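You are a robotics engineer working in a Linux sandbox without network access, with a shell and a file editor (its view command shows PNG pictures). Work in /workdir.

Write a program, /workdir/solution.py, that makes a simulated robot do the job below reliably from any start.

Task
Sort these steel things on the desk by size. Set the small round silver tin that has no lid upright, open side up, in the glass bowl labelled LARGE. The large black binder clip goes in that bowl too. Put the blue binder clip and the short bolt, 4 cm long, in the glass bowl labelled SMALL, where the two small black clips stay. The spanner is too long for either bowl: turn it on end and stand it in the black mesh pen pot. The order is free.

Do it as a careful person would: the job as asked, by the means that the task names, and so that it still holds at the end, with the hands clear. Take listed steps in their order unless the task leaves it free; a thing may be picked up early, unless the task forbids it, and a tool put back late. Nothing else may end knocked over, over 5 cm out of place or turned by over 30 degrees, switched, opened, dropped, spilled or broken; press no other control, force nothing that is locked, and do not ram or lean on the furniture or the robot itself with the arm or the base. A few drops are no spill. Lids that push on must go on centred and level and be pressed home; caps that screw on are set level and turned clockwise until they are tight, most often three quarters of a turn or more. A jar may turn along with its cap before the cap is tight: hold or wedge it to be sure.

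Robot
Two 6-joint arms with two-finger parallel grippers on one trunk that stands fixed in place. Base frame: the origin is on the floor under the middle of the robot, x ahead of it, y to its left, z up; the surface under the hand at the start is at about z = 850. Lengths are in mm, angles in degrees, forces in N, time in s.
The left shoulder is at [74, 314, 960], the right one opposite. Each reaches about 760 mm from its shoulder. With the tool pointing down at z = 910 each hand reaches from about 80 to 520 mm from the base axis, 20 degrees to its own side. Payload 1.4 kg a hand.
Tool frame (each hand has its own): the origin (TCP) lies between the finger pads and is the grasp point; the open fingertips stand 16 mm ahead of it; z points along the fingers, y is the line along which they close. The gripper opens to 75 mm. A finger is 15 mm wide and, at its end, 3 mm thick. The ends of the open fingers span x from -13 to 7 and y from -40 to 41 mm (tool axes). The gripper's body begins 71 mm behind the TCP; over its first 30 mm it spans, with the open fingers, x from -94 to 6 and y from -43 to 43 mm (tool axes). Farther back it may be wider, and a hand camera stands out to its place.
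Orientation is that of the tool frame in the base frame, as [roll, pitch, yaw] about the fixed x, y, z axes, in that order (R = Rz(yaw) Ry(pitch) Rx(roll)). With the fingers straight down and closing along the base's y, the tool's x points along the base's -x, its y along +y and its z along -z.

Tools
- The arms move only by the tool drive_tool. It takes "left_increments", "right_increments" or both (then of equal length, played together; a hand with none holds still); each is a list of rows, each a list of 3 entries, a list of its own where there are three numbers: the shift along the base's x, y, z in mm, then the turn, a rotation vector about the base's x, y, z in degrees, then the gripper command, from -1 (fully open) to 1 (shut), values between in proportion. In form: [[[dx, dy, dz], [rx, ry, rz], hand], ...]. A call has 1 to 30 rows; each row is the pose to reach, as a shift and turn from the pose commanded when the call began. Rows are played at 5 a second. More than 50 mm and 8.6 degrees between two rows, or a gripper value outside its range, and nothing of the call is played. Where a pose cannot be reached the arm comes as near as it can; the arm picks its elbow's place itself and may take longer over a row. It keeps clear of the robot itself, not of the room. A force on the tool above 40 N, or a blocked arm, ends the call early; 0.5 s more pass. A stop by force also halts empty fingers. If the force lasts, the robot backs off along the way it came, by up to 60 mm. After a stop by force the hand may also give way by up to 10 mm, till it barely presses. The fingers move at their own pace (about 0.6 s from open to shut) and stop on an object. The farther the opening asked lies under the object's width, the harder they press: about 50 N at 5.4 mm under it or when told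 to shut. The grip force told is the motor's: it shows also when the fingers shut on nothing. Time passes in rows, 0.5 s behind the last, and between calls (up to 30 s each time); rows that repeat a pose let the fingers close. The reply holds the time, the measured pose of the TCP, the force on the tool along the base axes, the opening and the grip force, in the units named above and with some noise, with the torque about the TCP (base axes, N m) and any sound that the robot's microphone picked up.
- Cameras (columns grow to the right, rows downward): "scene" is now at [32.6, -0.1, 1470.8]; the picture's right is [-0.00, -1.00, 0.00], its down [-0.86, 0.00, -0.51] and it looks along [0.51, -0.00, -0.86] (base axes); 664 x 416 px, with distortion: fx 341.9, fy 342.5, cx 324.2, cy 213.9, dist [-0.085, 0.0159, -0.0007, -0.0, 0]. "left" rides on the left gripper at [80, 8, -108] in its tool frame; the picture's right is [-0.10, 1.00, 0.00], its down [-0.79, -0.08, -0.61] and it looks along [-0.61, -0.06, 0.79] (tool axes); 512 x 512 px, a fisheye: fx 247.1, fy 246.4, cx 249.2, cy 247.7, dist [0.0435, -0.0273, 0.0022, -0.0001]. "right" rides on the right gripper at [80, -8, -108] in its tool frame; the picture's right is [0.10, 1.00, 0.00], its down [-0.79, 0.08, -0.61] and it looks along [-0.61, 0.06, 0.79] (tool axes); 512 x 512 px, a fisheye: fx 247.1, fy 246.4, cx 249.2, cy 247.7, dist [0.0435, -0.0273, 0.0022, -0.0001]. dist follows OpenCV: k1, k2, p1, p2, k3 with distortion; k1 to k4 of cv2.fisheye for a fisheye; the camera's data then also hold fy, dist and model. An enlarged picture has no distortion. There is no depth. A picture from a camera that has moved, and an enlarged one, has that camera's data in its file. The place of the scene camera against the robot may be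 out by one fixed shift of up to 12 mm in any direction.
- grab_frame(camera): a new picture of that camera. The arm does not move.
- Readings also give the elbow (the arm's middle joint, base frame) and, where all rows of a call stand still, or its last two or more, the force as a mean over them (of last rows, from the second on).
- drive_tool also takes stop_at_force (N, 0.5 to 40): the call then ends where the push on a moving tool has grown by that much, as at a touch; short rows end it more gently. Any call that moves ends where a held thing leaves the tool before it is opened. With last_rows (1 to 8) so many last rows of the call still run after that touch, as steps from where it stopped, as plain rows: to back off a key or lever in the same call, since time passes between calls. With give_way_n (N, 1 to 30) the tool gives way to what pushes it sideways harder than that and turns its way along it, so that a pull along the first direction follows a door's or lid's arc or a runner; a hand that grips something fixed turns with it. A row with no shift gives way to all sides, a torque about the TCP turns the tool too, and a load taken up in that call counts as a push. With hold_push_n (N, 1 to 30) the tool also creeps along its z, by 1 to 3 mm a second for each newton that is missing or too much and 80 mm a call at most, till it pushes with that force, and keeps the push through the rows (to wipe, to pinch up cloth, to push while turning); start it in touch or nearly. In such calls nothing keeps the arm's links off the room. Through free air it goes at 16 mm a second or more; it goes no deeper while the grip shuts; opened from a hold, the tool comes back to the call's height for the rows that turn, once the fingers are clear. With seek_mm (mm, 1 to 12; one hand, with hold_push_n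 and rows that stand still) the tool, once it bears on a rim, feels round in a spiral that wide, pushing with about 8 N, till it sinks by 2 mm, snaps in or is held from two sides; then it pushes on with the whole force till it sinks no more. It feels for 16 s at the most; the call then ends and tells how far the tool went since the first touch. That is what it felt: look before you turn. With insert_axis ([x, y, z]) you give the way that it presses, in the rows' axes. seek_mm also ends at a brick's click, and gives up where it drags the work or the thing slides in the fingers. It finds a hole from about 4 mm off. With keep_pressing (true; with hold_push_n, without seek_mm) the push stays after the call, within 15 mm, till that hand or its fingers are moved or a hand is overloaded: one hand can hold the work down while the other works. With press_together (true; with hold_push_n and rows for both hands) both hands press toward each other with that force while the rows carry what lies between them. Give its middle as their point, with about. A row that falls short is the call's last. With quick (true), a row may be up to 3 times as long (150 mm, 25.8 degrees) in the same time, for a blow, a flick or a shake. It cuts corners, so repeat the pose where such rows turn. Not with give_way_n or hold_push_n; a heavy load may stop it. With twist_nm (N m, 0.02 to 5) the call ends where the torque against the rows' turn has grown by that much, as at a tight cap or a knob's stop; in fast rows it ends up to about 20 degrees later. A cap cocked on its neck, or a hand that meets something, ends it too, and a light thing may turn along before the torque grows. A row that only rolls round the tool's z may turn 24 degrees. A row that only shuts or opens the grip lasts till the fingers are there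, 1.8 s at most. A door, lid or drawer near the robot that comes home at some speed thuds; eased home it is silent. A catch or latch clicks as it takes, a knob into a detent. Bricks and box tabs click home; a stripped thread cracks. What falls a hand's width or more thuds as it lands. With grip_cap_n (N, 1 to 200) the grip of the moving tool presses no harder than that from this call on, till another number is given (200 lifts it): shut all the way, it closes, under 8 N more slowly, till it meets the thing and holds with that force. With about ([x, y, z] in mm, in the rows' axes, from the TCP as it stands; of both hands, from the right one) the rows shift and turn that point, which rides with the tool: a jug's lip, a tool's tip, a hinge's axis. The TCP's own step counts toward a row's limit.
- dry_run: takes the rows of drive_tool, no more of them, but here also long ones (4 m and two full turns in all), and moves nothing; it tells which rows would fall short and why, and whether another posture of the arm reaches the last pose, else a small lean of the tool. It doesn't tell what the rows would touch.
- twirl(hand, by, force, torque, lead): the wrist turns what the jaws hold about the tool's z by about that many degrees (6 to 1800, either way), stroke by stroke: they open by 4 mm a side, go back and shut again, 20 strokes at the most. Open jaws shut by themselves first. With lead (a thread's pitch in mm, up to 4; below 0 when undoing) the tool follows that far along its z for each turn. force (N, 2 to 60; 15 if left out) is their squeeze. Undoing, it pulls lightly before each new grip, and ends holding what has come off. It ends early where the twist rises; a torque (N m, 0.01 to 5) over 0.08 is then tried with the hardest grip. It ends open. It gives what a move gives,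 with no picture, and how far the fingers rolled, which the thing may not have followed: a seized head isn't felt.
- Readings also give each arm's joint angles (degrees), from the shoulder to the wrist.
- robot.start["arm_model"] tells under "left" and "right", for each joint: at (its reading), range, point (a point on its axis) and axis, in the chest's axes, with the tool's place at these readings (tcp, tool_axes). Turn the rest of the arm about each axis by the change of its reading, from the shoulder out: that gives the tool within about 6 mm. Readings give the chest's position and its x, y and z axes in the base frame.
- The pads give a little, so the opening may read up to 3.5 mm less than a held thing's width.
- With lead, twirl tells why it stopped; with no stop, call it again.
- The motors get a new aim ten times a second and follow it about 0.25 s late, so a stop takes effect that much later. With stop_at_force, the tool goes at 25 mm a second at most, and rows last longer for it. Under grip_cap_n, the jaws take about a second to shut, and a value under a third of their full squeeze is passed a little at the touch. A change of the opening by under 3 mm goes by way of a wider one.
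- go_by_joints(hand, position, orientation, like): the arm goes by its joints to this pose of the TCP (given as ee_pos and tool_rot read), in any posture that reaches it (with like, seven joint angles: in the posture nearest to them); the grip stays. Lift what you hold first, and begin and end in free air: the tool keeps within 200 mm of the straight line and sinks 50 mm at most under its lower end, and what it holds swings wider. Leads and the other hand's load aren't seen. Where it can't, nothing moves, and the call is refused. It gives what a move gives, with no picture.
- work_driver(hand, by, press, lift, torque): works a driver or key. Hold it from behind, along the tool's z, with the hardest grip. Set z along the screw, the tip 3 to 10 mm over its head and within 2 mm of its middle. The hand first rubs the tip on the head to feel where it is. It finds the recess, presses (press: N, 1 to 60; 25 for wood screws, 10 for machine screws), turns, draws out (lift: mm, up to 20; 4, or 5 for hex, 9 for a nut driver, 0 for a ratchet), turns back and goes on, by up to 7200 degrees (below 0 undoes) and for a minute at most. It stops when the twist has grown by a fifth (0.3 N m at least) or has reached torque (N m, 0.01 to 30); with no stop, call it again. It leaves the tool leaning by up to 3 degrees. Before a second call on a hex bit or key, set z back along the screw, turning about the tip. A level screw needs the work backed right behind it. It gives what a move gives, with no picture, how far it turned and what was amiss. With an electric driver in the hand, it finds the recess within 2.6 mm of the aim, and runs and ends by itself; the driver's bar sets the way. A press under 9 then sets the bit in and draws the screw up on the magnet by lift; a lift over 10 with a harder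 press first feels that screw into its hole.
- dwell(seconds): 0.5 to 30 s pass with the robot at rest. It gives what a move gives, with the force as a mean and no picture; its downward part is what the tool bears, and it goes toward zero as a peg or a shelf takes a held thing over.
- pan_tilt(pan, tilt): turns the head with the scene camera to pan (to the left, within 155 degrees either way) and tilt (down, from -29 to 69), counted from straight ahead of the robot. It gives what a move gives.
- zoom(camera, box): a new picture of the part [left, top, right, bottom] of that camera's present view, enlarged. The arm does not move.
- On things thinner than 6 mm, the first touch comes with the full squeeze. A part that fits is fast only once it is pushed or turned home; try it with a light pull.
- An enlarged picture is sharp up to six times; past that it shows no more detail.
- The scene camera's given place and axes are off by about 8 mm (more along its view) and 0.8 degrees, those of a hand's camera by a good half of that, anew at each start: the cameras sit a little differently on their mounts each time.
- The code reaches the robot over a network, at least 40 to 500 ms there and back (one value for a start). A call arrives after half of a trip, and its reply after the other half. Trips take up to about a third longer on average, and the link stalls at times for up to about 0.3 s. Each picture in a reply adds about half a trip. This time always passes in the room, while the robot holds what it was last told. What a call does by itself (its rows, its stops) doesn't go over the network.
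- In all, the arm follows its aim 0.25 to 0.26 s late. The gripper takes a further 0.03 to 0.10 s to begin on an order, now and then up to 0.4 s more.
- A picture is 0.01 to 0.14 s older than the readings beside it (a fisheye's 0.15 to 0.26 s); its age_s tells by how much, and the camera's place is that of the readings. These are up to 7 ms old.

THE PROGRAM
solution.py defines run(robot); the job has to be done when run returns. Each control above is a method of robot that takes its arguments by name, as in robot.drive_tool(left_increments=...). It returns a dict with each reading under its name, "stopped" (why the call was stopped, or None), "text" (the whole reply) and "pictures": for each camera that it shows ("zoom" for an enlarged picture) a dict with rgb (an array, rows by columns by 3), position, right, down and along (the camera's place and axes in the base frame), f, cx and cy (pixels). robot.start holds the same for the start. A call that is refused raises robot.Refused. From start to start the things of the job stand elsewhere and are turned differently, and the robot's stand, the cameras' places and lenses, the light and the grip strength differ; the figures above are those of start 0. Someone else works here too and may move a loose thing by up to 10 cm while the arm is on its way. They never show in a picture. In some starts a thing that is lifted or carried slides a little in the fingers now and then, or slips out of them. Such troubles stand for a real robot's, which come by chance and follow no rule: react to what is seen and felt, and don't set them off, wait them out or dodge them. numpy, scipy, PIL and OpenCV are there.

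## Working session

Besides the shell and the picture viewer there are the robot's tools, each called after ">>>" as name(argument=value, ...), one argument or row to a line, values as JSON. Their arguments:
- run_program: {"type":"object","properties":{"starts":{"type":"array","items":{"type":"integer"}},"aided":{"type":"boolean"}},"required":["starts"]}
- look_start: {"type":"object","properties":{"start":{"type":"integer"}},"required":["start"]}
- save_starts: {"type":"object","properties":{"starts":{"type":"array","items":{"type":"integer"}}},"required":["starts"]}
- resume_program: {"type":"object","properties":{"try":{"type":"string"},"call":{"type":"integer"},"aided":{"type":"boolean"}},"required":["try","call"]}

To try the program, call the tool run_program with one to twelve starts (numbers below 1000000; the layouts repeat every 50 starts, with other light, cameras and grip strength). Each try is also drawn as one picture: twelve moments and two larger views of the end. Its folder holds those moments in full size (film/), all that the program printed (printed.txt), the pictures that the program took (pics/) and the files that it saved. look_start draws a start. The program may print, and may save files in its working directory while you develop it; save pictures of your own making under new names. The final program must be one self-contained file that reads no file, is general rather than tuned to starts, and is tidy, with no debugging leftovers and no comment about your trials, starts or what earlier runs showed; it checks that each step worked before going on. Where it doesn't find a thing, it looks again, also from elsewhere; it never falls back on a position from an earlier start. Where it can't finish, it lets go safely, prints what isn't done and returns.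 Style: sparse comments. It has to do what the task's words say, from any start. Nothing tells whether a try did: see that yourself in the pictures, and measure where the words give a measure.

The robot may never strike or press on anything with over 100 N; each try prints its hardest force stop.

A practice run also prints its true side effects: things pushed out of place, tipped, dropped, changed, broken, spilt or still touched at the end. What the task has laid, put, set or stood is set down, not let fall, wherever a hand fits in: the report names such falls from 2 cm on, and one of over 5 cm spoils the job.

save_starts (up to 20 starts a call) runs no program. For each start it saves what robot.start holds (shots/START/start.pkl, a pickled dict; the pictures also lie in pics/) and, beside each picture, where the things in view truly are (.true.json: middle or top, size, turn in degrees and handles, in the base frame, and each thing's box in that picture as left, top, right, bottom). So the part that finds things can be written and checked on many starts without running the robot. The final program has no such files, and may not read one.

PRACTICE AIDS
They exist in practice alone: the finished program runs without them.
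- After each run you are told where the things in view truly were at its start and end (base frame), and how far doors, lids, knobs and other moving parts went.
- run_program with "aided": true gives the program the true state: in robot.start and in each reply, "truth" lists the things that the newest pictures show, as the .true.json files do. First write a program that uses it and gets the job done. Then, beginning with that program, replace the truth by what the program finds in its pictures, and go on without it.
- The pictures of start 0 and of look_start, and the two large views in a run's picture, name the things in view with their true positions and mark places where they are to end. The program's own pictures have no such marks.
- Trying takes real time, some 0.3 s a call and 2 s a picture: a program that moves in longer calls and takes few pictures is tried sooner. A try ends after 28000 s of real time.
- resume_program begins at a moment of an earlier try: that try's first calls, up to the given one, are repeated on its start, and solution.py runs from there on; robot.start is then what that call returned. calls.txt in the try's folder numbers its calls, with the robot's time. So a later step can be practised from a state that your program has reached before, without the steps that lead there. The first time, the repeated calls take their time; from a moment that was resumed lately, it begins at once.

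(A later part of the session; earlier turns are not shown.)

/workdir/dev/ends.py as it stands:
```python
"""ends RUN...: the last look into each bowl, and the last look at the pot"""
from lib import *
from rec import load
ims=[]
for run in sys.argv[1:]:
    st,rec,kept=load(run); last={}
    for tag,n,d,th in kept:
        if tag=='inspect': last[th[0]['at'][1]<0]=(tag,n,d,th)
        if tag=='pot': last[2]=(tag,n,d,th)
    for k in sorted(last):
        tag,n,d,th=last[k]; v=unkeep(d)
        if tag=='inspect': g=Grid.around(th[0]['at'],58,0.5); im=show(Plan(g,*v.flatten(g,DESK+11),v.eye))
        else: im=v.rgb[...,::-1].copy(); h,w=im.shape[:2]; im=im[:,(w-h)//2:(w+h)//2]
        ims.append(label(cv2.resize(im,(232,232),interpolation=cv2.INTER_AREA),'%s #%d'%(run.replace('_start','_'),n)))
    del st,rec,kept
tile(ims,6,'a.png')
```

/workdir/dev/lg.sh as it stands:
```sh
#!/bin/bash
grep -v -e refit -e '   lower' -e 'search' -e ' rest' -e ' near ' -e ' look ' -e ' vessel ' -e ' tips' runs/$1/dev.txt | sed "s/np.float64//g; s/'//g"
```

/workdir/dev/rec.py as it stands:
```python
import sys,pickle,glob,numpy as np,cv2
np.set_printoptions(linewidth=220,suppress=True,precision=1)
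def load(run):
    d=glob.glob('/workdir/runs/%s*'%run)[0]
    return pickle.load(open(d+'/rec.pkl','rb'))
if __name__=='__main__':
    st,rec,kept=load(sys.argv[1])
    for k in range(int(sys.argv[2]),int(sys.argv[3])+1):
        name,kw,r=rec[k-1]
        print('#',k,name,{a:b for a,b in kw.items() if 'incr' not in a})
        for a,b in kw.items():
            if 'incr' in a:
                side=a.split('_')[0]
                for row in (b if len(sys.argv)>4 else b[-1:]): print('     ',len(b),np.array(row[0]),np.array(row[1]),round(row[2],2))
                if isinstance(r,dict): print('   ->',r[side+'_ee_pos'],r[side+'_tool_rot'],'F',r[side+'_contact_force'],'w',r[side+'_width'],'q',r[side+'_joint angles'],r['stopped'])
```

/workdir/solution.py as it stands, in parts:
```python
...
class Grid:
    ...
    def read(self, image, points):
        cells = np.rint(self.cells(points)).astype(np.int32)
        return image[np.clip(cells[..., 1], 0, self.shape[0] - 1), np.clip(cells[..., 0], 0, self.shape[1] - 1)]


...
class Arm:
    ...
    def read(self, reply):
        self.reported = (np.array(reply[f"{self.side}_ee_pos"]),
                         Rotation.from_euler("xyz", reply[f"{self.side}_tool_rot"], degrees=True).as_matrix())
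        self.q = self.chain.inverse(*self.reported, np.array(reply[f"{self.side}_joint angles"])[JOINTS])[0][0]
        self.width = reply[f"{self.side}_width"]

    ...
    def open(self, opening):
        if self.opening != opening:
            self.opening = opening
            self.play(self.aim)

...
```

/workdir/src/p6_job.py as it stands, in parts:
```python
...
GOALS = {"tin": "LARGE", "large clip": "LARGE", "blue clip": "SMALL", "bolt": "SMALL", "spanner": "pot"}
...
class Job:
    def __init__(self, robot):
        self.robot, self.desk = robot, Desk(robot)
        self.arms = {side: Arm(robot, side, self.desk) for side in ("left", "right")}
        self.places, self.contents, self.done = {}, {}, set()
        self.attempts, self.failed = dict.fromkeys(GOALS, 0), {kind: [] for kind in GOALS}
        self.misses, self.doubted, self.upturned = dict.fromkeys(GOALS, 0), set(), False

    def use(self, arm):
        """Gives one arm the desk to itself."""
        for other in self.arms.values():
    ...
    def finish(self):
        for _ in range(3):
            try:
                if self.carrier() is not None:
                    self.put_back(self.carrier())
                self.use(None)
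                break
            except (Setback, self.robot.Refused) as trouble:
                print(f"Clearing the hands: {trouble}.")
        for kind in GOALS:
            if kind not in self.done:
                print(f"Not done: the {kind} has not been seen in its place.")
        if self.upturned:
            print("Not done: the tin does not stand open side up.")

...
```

>>> run_program(
  starts=[87,137,79,86,78],
)

```text
start 87: the program ran to its end; ended at 527 s after 381 calls; force stops 0; side effects: none; picture: runs/026_start87/film.png
truly, at the start (base frame, mm): silver disc tin middle [520.0, 278.0, 859.0], turned 96.0 degrees; LARGE bowl top [496.0, 68.0, 856.0], turned -89.0 degrees; large binder clip middle [393.0, 142.0, 857.0], turned 149.0 degrees; glass bowl middle [496.0, 68.0, 878.0], turned -89.0 degrees; blue binder clip middle [501.0, -262.0, 854.0], turned -66.0 degrees; glass bowl middle [388.0, -212.0, 878.0], turned 0.0 degrees; small bolt middle [306.0, -67.0, 856.0], turned -88.0 degrees; spanner middle [413.0, -50.0, 854.0], turned -176.0 degrees; pen pot middle [526.0, -177.0, 899.0], turned 96.0 degrees; small binder clip jaw middle [393.0, -213.0, 862.0], turned to -0.0 degrees (shut 0.0, open 38.0); small binder clip jaw middle [402.0, -192.0, 867.0], turned to -0.0 degrees (shut 0.0, open 38.0); blue binder clip jaw middle [502.0, -262.0, 856.0], turned to -0.0 degrees (shut 0.0, open 38.0); kitchen scale tare button middle [614.0, 445.0, 869.0], slid to -0.0 (shut 0.0, open 2.0); pick-up magnet middle [590.0, 370.0, 872.0], turned -90.0 degrees; cell tester middle [619.0, 675.0, 862.0], turned -90.0 degrees; cell tester test button middle [640.0, 644.0, 876.0], slid to -0.0 (shut 0.0, open 5.0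)
truly, at the end (base frame, mm): silver disc tin middle [507.0, 66.0, 865.0], turned 55.0 degrees; LARGE bowl top [496.0, 68.0, 856.0], turned -90.0 degrees; large binder clip middle [477.0, 69.0, 867.0], turned -91.0 degrees; glass bowl middle [496.0, 68.0, 878.0], turned -90.0 degrees; blue binder clip middle [374.0, -201.0, 860.0], turned -162.0 degrees; glass bowl middle [388.0, -212.0, 878.0], turned 0.0 degrees; small bolt middle [390.0, -230.0, 861.0], turned -172.0 degrees; spanner middle [539.0, -148.0, 939.0], turned -113.0 degrees; pen pot middle [526.0, -177.0, 899.0], turned 96.0 degrees; small binder clip jaw middle [393.0, -213.0, 862.0], turned to -0.0 degrees (shut 0.0, open 38.0); usb stick middle [600.0, -600.0, 854.0], turned -65.0 degrees; pick-up magnet middle [590.0, 370.0, 872.0], turned -90.0 degrees; small binder clip lever middle [398.0, -208.0, 867.0], turned to -0.0 degrees (shut 0.0, open 160.0); kitchen scale tare button middle [614.0, 445.0, 869.0], slid to -0.0 (shut 0.0, open 2.0); small binder clip lever middle [398.0, -209.0, 864.0], turned to -0.0 degrees (shut 0.0, open 160.0); blue binder clip jaw middle [374.0, -202.0, 862.0], turned to -0.0 degrees (shut 0.0, open 38.0)
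truly, parts that move: small binder clip jaw turns from 0 (shut) to 38 (open) degrees: -0 at the start, -0 to -0 on the way, -0 at the end; small binder clip jaw turns from 0 (shut) to 38 (open) degrees: -0 at the start, -0 to -0 on the way, -0 at the end; blue binder clip jaw turns from 0 (shut) to 38 (open) degrees: -0 at the start, -0 to -0 on the way, -0 at the end; kitchen scale tare button slides from 0 (shut) to 2 (open) mm: -0 at the start, -0 to -0 on the way, -0 at the end; cell tester test button slides from 0 (shut) to 5 (open) mm: -0 at the start, -0 to -0 on the way, -0 at the end; small binder clip jaw turns from 0 (shut) to 38 (open) degrees: -0 at the start, -0 to -0 on the way, -0 at the end; small binder clip lever turns from 0 (shut) to 160 (open) degrees: -0 at the start, -0 to -0 on the way, -0 at the end; small binder clip lever turns from 0 (shut) to 160 (open) degrees: -0 at the start, -0 to -0 on the way, -0 at the end

start 137: the program ran to its end; ended at 505 s after 375 calls; force stops 0; side effects: none; picture: runs/026_start137/film.png
truly, at the start (base frame, mm): silver disc tin middle [520.0, 278.0, 859.0], turned 96.0 degrees; LARGE bowl top [496.0, 68.0, 856.0], turned -89.0 degrees; large binder clip middle [393.0, 142.0, 857.0], turned 149.0 degrees; glass bowl middle [496.0, 68.0, 878.0], turned -89.0 degrees; blue binder clip middle [501.0, -262.0, 854.0], turned -66.0 degrees; glass bowl middle [388.0, -212.0, 878.0], turned 0.0 degrees; small bolt middle [306.0, -67.0, 856.0], turned -88.0 degrees; spanner middle [413.0, -50.0, 854.0], turned -176.0 degrees; pen pot middle [526.0, -177.0, 899.0], turned 96.0 degrees; small binder clip jaw middle [393.0, -213.0, 862.0], turned to -0.0 degrees (shut 0.0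, open 38.0); small binder clip jaw middle [402.0, -192.0, 867.0], turned to -0.0 degrees (shut 0.0, open 38.0); blue binder clip jaw middle [502.0, -262.0, 856.0], turned to -0.0 degrees (shut 0.0, open 38.0); kitchen scale tare button middle [614.0, 445.0, 869.0], slid to -0.0 (shut 0.0, open 2.0); pick-up magnet middle [590.0, 370.0, 872.0], turned -90.0 degrees; cell tester middle [619.0, 675.0, 862.0], turned -90.0 degrees; cell tester test button middle [640.0, 644.0, 876.0], slid to -0.0 (shut 0.0, open 5.0)
truly, at the end (base frame, mm): silver disc tin middle [508.0, 70.0, 865.0], turned 7.0 degrees; LARGE bowl top [496.0, 68.0, 856.0], turned -89.0 degrees; large binder clip middle [475.0, 63.0, 867.0], turned -76.0 degrees; glass bowl middle [496.0, 68.0, 878.0], turned -89.0 degrees; glass bowl middle [388.0, -212.0, 878.0], turned 0.0 degrees; small bolt middle [373.0, -208.0, 862.0], turned -107.0 degrees; spanner middle [540.0, -149.0, 939.0], turned -112.0 degrees; pen pot middle [526.0, -177.0, 899.0], turned 96.0 degrees; blue binder clip jaw middle [383.0, -232.0, 864.0], turned to -0.0 degrees (shut 0.0, open 38.0); small binder clip jaw middle [392.0, -214.0, 862.0], turned to -0.0 degrees (shut 0.0, open 38.0); usb stick middle [600.0, -600.0, 854.0], turned -65.0 degrees; kitchen scale tare button middle [614.0, 445.0, 869.0], slid to -0.0 (shut 0.0, open 2.0); pick-up magnet middle [590.0, 370.0, 872.0], turned -90.0 degrees; foam screen wiper middle [630.0, -520.0, 865.0]; small binder clip jaw middle [399.0, -191.0, 867.0], turned to -0.0 degrees (shut 0.0, open 38.0); cell tester test button middle [640.0, 644.0, 876.0], slid to -0.0 (shut 0.0, open 5.0)
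truly, parts that move: small binder clip jaw turns from 0 (shut) to 38 (open) degrees: -0 at the start, -0 to -0 on the way, -0 at the end; small binder clip jaw turns from 0 (shut) to 38 (open) degrees: -0 at the start, -0 to -0 on the way, -0 at the end; blue binder clip jaw turns from 0 (shut) to 38 (open) degrees: -0 at the start, -0 to -0 on the way, -0 at the end; kitchen scale tare button slides from 0 (shut) to 2 (open) mm: -0 at the start, -0 to -0 on the way, -0 at the end; cell tester test button slides from 0 (shut) to 5 (open) mm: -0 at the start, -0 to -0 on the way, -0 at the end; small binder clip jaw turns from 0 (shut) to 38 (open) degrees: -0 at the start, -0 to -0 on the way, -0 at the end; small binder clip lever turns from 0 (shut) to 160 (open) degrees: -0 at the start, -0 to -0 on the way, -0 at the end; small binder clip lever turns from 0 (shut) to 160 (open) degrees: -0 at the start, -0 to -0 on the way, -0 at the end

start 79: the program ran to its end; ended at 686 s after 405 calls; force stops 0; side effects: none; picture: runs/026_start79/film.png
truly, at the start (base frame, mm): silver disc tin middle [631.0, 367.0, 859.0], turned 172.0 degrees; LARGE bowl top [590.0, 203.0, 856.0], turned 31.0 degrees; large binder clip middle [465.0, 321.0, 857.0], turned -13.0 degrees; glass bowl middle [590.0, 203.0, 878.0], turned 31.0 degrees; blue binder clip middle [547.0, -234.0, 854.0], turned 162.0 degrees; glass bowl middle [596.0, -152.0, 878.0], turned -86.0 degrees; small bolt middle [498.0, -170.0, 856.0], turned -81.0 degrees; spanner middle [460.0, 47.0, 854.0], turned 103.0 degrees; pen pot middle [551.0, 54.0, 899.0], turned -5.0 degrees; blue binder clip lever middle [542.0, -251.0, 855.0], turned to -0.0 degrees (shut 0.0,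 open 160.0); blue binder clip jaw middle [547.0, -235.0, 856.0], turned to -0.0 degrees (shut 0.0, open 38.0); small binder clip jaw middle [617.0, -165.0, 867.0], turned to -0.0 degrees (shut 0.0, open 38.0); large binder clip lever middle [471.0, 349.0, 857.0], turned to -0.0 degrees (shut 0.0, open 160.0); large binder clip lever middle [471.0, 348.0, 852.0], turned to -0.0 degrees (shut 0.0, open 160.0); large binder clip jaw middle [465.0, 322.0, 860.0], turned to -0.0 degrees (shut 0.0, open 38.0); foam screen wiper middle [730.0, -420.0, 865.0]
truly, at the end (base frame, mm): silver disc tin middle [594.0, 192.0, 865.0], turned -169.0 degrees; LARGE bowl top [590.0, 203.0, 856.0], turned 31.0 degrees; large binder clip middle [599.0, 221.0, 867.0], turned 164.0 degrees; glass bowl middle [590.0, 203.0, 878.0], turned 31.0 degrees; glass bowl middle [596.0, -151.0, 878.0], turned -87.0 degrees; small bolt middle [602.0, -149.0, 862.0], turned -160.0 degrees; spanner middle [564.0, 79.0, 937.0], turned -120.0 degrees; pen pot middle [551.0, 54.0, 899.0], turned -5.0 degrees; pick-up magnet middle [690.0, 470.0, 872.0], turned -90.0 degrees; usb stick middle [700.0, -500.0, 854.0], turned -65.0 degrees; large binder clip jaw middle [599.0, 223.0, 871.0], turned to -0.0 degrees (shut 0.0, open 38.0); kitchen scale tare button middle [714.0, 545.0, 869.0], slid to -0.0 (shut 0.0, open 2.0); large binder clip lever middle [593.0, 202.0, 888.0], turned to -0.0 degrees (shut 0.0, open 160.0)
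truly, parts that move: blue binder clip lever turns from 0 (shut) to 160 (open) degrees: -0 at the start, -0 to -0 on the way, -0 at the end; blue binder clip jaw turns from 0 (shut) to 38 (open) degrees: -0 at the start, -0 to -0 on the way, -0 at the end; small binder clip jaw turns from 0 (shut) to 38 (open) degrees: -0 at the start, -0 to -0 on the way, -0 at the end; large binder clip lever turns from 0 (shut) to 160 (open) degrees: -0 at the start, -0 to -0 on the way, -0 at the end; large binder clip lever turns from 0 (shut) to 160 (open) degrees: -0 at the start, -0 to -0 on the way, -0 at the end; large binder clip jaw turns from 0 (shut) to 38 (open) degrees: -0 at the start, -0 to -0 on the way, -0 at the end; blue binder clip lever turns from 0 (shut) to 160 (open) degrees: -0 at the start, -0 to -0 on the way, -0 at the end; blue binder clip lever turns from 0 (shut) to 160 (open) degrees: -0 at the start, -0 to -0 on the way, -0 at the end
Looking again: the tin is not where it was.

start 86: the program ran to its end; ended at 707 s after 427 calls; force stops 0; side effects: none; picture: runs/026_start86/film.png
truly, at the start (base frame, mm): silver disc tin middle [623.0, 269.0, 859.0], turned 148.0 degrees; LARGE bowl top [591.0, 154.0, 856.0], turned -111.0 degrees; large binder clip middle [492.0, 155.0, 857.0], turned 51.0 degrees; glass bowl middle [591.0, 154.0, 878.0], turned -111.0 degrees; glass bowl middle [524.0, -282.0, 878.0], turned -116.0 degrees; small bolt middle [430.0, -270.0, 856.0], turned -102.0 degrees; spanner middle [499.0, -43.0, 854.0], turned -64.0 degrees; pen pot middle [632.0, -45.0, 899.0], turned 177.0 degrees; large binder clip lever middle [470.0, 173.0, 857.0], turned to -0.0 degrees (shut 0.0, open 160.0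); large binder clip lever middle [471.0, 173.0, 852.0], turned to -0.0 degrees (shut 0.0, open 160.0); large binder clip jaw middle [492.0, 156.0, 860.0], turned to -0.0 degrees (shut 0.0, open 38.0); blue binder clip jaw middle [628.0, -289.0, 856.0], turned to -0.0 degrees (shut 0.0, open 38.0); pick-up magnet middle [690.0, 370.0, 872.0], turned -90.0 degrees; foam screen wiper middle [730.0, -520.0, 865.0]; usb stick middle [700.0, -600.0, 854.0], turned -65.0 degrees
truly, at the end (base frame, mm): silver disc tin middle [596.0, 142.0, 865.0], turned 135.0 degrees; LARGE bowl top [592.0, 153.0, 856.0], turned -111.0 degrees; large binder clip middle [601.0, 172.0, 868.0], turned 162.0 degrees; glass bowl middle [592.0, 153.0, 878.0], turned -111.0 degrees; glass bowl middle [524.0, -282.0, 878.0], turned -116.0 degrees; small bolt middle [537.0, -270.0, 862.0], turned 138.0 degrees; spanner middle [647.0, -17.0, 939.0], turned -117.0 degrees; pen pot middle [632.0, -45.0, 899.0], turned 177.0 degrees; small binder clip jaw middle [536.0, -303.0, 867.0], turned to -0.0 degrees (shut 0.0, open 38.0)
truly, parts that move: large binder clip lever turns from 0 (shut) to 160 (open) degrees: -0 at the start, -0 to -0 on the way, -0 at the end; large binder clip lever turns from 0 (shut) to 160 (open) degrees: -0 at the start, -0 to -0 on the way, -0 at the end; large binder clip jaw turns from 0 (shut) to 38 (open) degrees: -0 at the start, -0 to -0 on the way, -0 at the end; blue binder clip jaw turns from 0 (shut) to 38 (open) degrees: -0 at the start, -0 to -0 on the way, -0 at the end; small binder clip jaw turns from 0 (shut) to 38 (open) degrees: -0 at the start, -0 to -0 on the way, -0 at the end; small binder clip lever turns from 0 (shut) to 160 (open) degrees: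 -0 at the start, -0 to -0 on the way, -0 at the end; small binder clip lever turns from 0 (shut) to 160 (open) degrees: -0 at the start, -0 to -0 on the way, -0 at the end; small binder clip jaw turns from 0 (shut) to 38 (open) degrees: -0 at the start, -0 to -0 on the way, -0 at the end
Looking again: the grip on the blue clip failed.

start 78: the program ran to its end; ended at 611 s after 374 calls; force stops 0; side effects: none; picture: runs/026_start78/film.png
truly, at the start (base frame, mm): silver disc tin middle [419.0, 329.0, 859.0], turned 11.0 degrees; LARGE bowl top [555.0, 288.0, 856.0], turned 48.0 degrees; large binder clip middle [474.0, 101.0, 857.0], turned 89.0 degrees; glass bowl middle [555.0, 288.0, 878.0], turned 48.0 degrees; blue binder clip middle [427.0, -275.0, 854.0], turned 153.0 degrees; glass bowl middle [532.0, -103.0, 878.0], turned -156.0 degrees; small bolt middle [548.0, -230.0, 856.0], turned 155.0 degrees; spanner middle [400.0, 121.0, 854.0], turned 96.0 degrees; pen pot middle [574.0, 121.0, 899.0], turned 82.0 degrees; blue binder clip lever middle [420.0, -290.0, 855.0], turned to -0.0 degrees (shut 0.0, open 160.0); blue binder clip lever middle [420.0, -290.0, 852.0], turned to -0.0 degrees (shut 0.0, open 160.0); blue binder clip jaw middle [427.0, -275.0, 856.0], turned to -0.0 degrees (shut 0.0, open 38.0); small binder clip jaw middle [528.0, -127.0, 867.0], turned to -0.0 degrees (shut 0.0, open 38.0); foam screen wiper middle [680.0, -470.0, 865.0]; usb stick middle [650.0, -550.0, 854.0], turned -65.0 degrees; pick-up magnet middle [640.0, 420.0, 872.0], turned -90.0 degrees
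truly, at the end (base frame, mm): silver disc tin middle [559.0, 277.0, 865.0], turned -16.0 degrees; LARGE bowl top [555.0, 288.0, 856.0], turned 48.0 degrees; glass bowl middle [555.0, 288.0, 878.0], turned 48.0 degrees; blue binder clip middle [555.0, -98.0, 860.0], turned 88.0 degrees; glass bowl middle [533.0, -101.0, 878.0], turned -158.0 degrees; small bolt middle [529.0, -81.0, 861.0], turned -168.0 degrees; spanner middle [531.0, 34.0, 926.0], turned 53.0 degrees; pen pot middle [542.0, 47.0, 899.0], turned 84.0 degrees; large binder clip jaw middle [561.0, 308.0, 871.0], turned to -0.0 degrees (shut 0.0, open 38.0); usb stick middle [650.0, -550.0, 854.0], turned -65.0 degrees; pick-up magnet middle [640.0, 420.0, 872.0], turned -90.0 degrees; kitchen scale tare button middle [664.0, 495.0, 869.0], slid to -0.0 (shut 0.0, open 2.0); foam screen wiper middle [680.0, -470.0, 865.0]
truly, parts that move: blue binder clip lever turns from 0 (shut) to 160 (open) degrees: -0 at the start, -0 to -0 on the way, -0 at the end; blue binder clip lever turns from 0 (shut) to 160 (open) degrees: -0 at the start, -0 to -0 on the way, -0 at the end; blue binder clip jaw turns from 0 (shut) to 38 (open) degrees: -0 at the start, -0 to -0 on the way, -0 at the end; small binder clip jaw turns from 0 (shut) to 38 (open) degrees: -0 at the start, -0 to -0 on the way, -0 at the end; large binder clip lever turns from 0 (shut) to 160 (open) degrees: -0 at the start, -0 to -0 on the way, -0 at the end; kitchen scale tare button slides from 0 (shut) to 2 (open) mm: -0 at the start, -0 to -0 on the way, -0 at the end; large binder clip jaw turns from 0 (shut) to 38 (open) degrees: -0 at the start, -0 to -0 on the way, -0 at the end; large binder clip lever turns from 0 (shut) to 160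 (open) degrees: -0 at the start, -0 to -0 on the way, -0 at the end
```

```bash
cd /workdir; python3 dev/ends.py 026_start{87,137,79,86,78}; for r in 026_start{87,137,86}; do bash dev/lg.sh $r | grep -E "pick (bolt|blue)|width|sign b" | tail -8 | cut -c1-130; echo; done
```

```text
#152    width 31.3
#194  pick blue clip right c14 ypr(22 32 5) o39 -> c25 ypr(-40 -0 -10) o25 gap8 [  8.6   8.5   1.4 -24.    9.9]
#218    width 18.6
#249    sign blue clip 1523.25
#258  pick bolt right c26 ypr(92 8 5) o20 -> c36 ypr(0 32 -20) o13 gap6 [  2.4   4.9   4.9   9.9 -24. ]
#278    width 5.8
#309    sign bolt 801.0
#345    width 11.9

#152    width 31.5
#189  pick blue clip right c15 ypr(24 32 5) o39 -> c23 ypr(60 -0 0) o25 gap10 [ 13.2  10.8   0.5  -9.9 -24. ]
#213    width 18.5
#245    sign blue clip 1812.0
#255  pick bolt right c28 ypr(92 24 5) o20 -> c21 ypr(60 12 10) o13 gap6 [  6.    8.2   8.3 -24.    9.9]
#277    width 5.5
#306    sign bolt 1196.25
#340    width 12.1

#214    width 0.0
#231  pick blue clip right c70 ypr(-75 40 10) o32 -> c9 ypr(-100 -0 0) o25 gap11 [ 3.4  8.2  8.2  0.  22. ]
#256    width 18.3
#289    sign blue clip 1191.0
#299  pick bolt right c6 ypr(-106 -10 0) o27 -> c25 ypr(60 52 -10) o13 gap9 [13.2  7.5  7.5 24.   9.9]
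#319    width 5.7
#352    sign bolt 1383.75
#388    width 11.8
```

View /workdir/v/a.png

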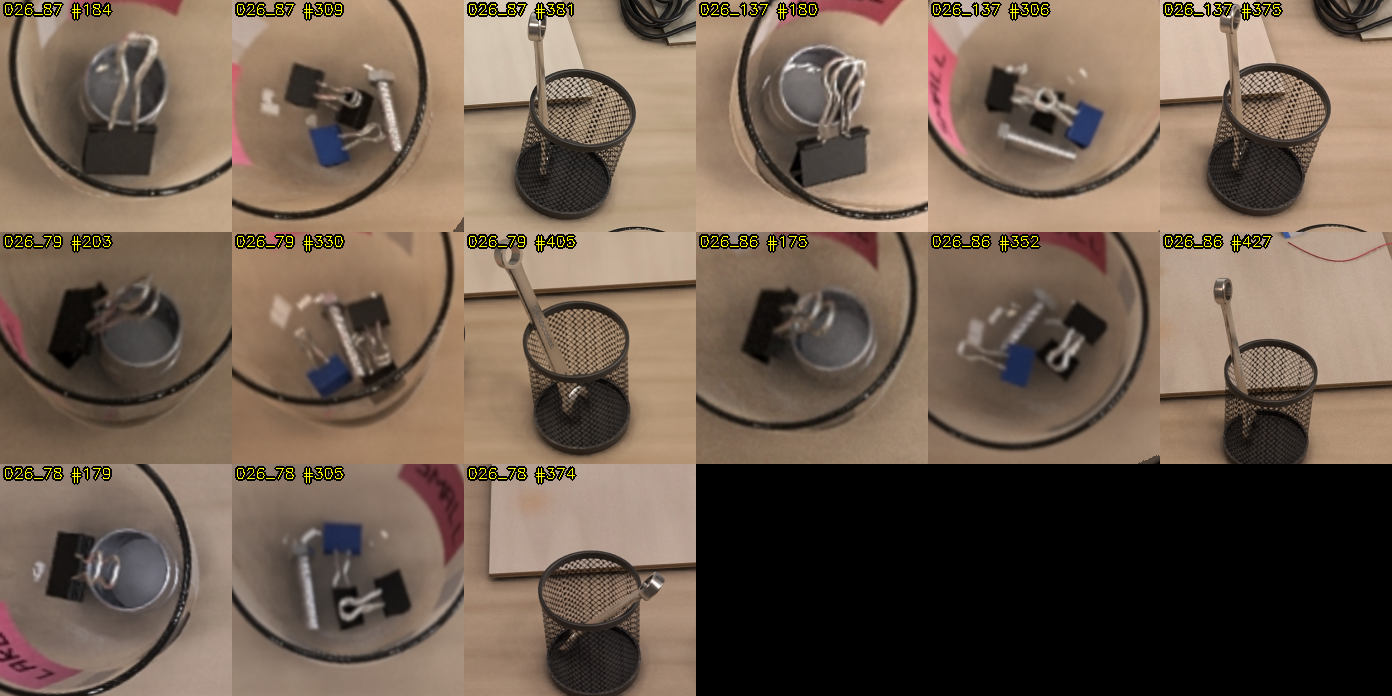

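```bash
cd /workdir; cat > dev/e27.py <<'E'
import sys; sys.path.insert(0,'dev'); from ed import *
sub('p6','''dict.fromkeys(GOALS, 0), set(), False
''','''dict.fromkeys(GOALS, 0), set(), False
        # a fit can also break down on a picture that shows too little
        self.troubles = (Setback, robot.Refused, ValueError, IndexError, cv2.error)
''')
s=open('src/p6_job.py').read(); assert s.count('except (Setback, self.robot.Refused) as trouble')==2
open('src/p6_job.py','w').write(s.replace('except (Setback, self.robot.Refused) as trouble','except self.troubles as trouble'))
E
python3 dev/e27.py; python3 build.py; timeout 500 python3 dev/same.py 026_start79 | tail -2; python3 build.py final; grep -nE "note\(|keep\(|describe|truth|pickle|#D|open\(['\"]" solution.py; awk 'length>120' solution.py | wc -l; diff final_023.py solution.py; cp -r src src_027; cp solution.py final_027.py
```

```text
1924 lines
Looking again: the tin is not where it was.
replayed 405 of 405 worst (0.0, 404)
1849 lines
0
1341a1342,1348
> def snagging(desk, p, R, opening):
>     """The cost of a fingertip beyond the desk's edge: unless it is the higher one, it catches there as it shuts."""
>     across = np.multiply.outer((-1, 1), R[:, :, 1] * opening[:, None])
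>     beyond = desk.depth(p + 16 * R[:, :, 2] + across / 2) < 5
>     return 30 * (np.maximum(1.5 - across[..., 2], 0) * beyond).sum(0)
> 
> 
1357c1364
<     cost += strain(arm.solve(p, R)[1]) + 2 * (0 < grip) * (grip < 10)
---
>     cost += strain(arm.solve(p, R)[1]) + snagging(arm.desk, p, R, opening) + 2 * (0 < grip) * (grip < 10)
1523c1530
< ATTEMPTS = 6
---
> ATTEMPTS = 8
1534a1542,1543
>         # a fit can also break down on a picture that shows too little
>         self.troubles = (Setback, robot.Refused, ValueError, IndexError, cv2.error)
1608,1609c1617,1618
<     def confirm(self, kind):
<         """Looks whether a thing is in its vessel."""
---
>     def confirm(self, kind, released=False):
>         """Looks whether a thing is in its vessel; a part of it will do if it has just been let go in a bowl."""
1616c1625
<             sign = now.tin.score if kind == "tin" else now.change(before)
---
>             sign = now.tin.score if kind == "tin" else now.change(before) * (3 if released else 1)
1762c1771
<         if not self.confirm(kind):
---
>         if not self.confirm(kind, released=True):
1815c1824
<             except (Setback, self.robot.Refused) as trouble:
---
>             except self.troubles as trouble:
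1833c1842
<             except (Setback, self.robot.Refused) as trouble:
---
>             except self.troubles as trouble:
```

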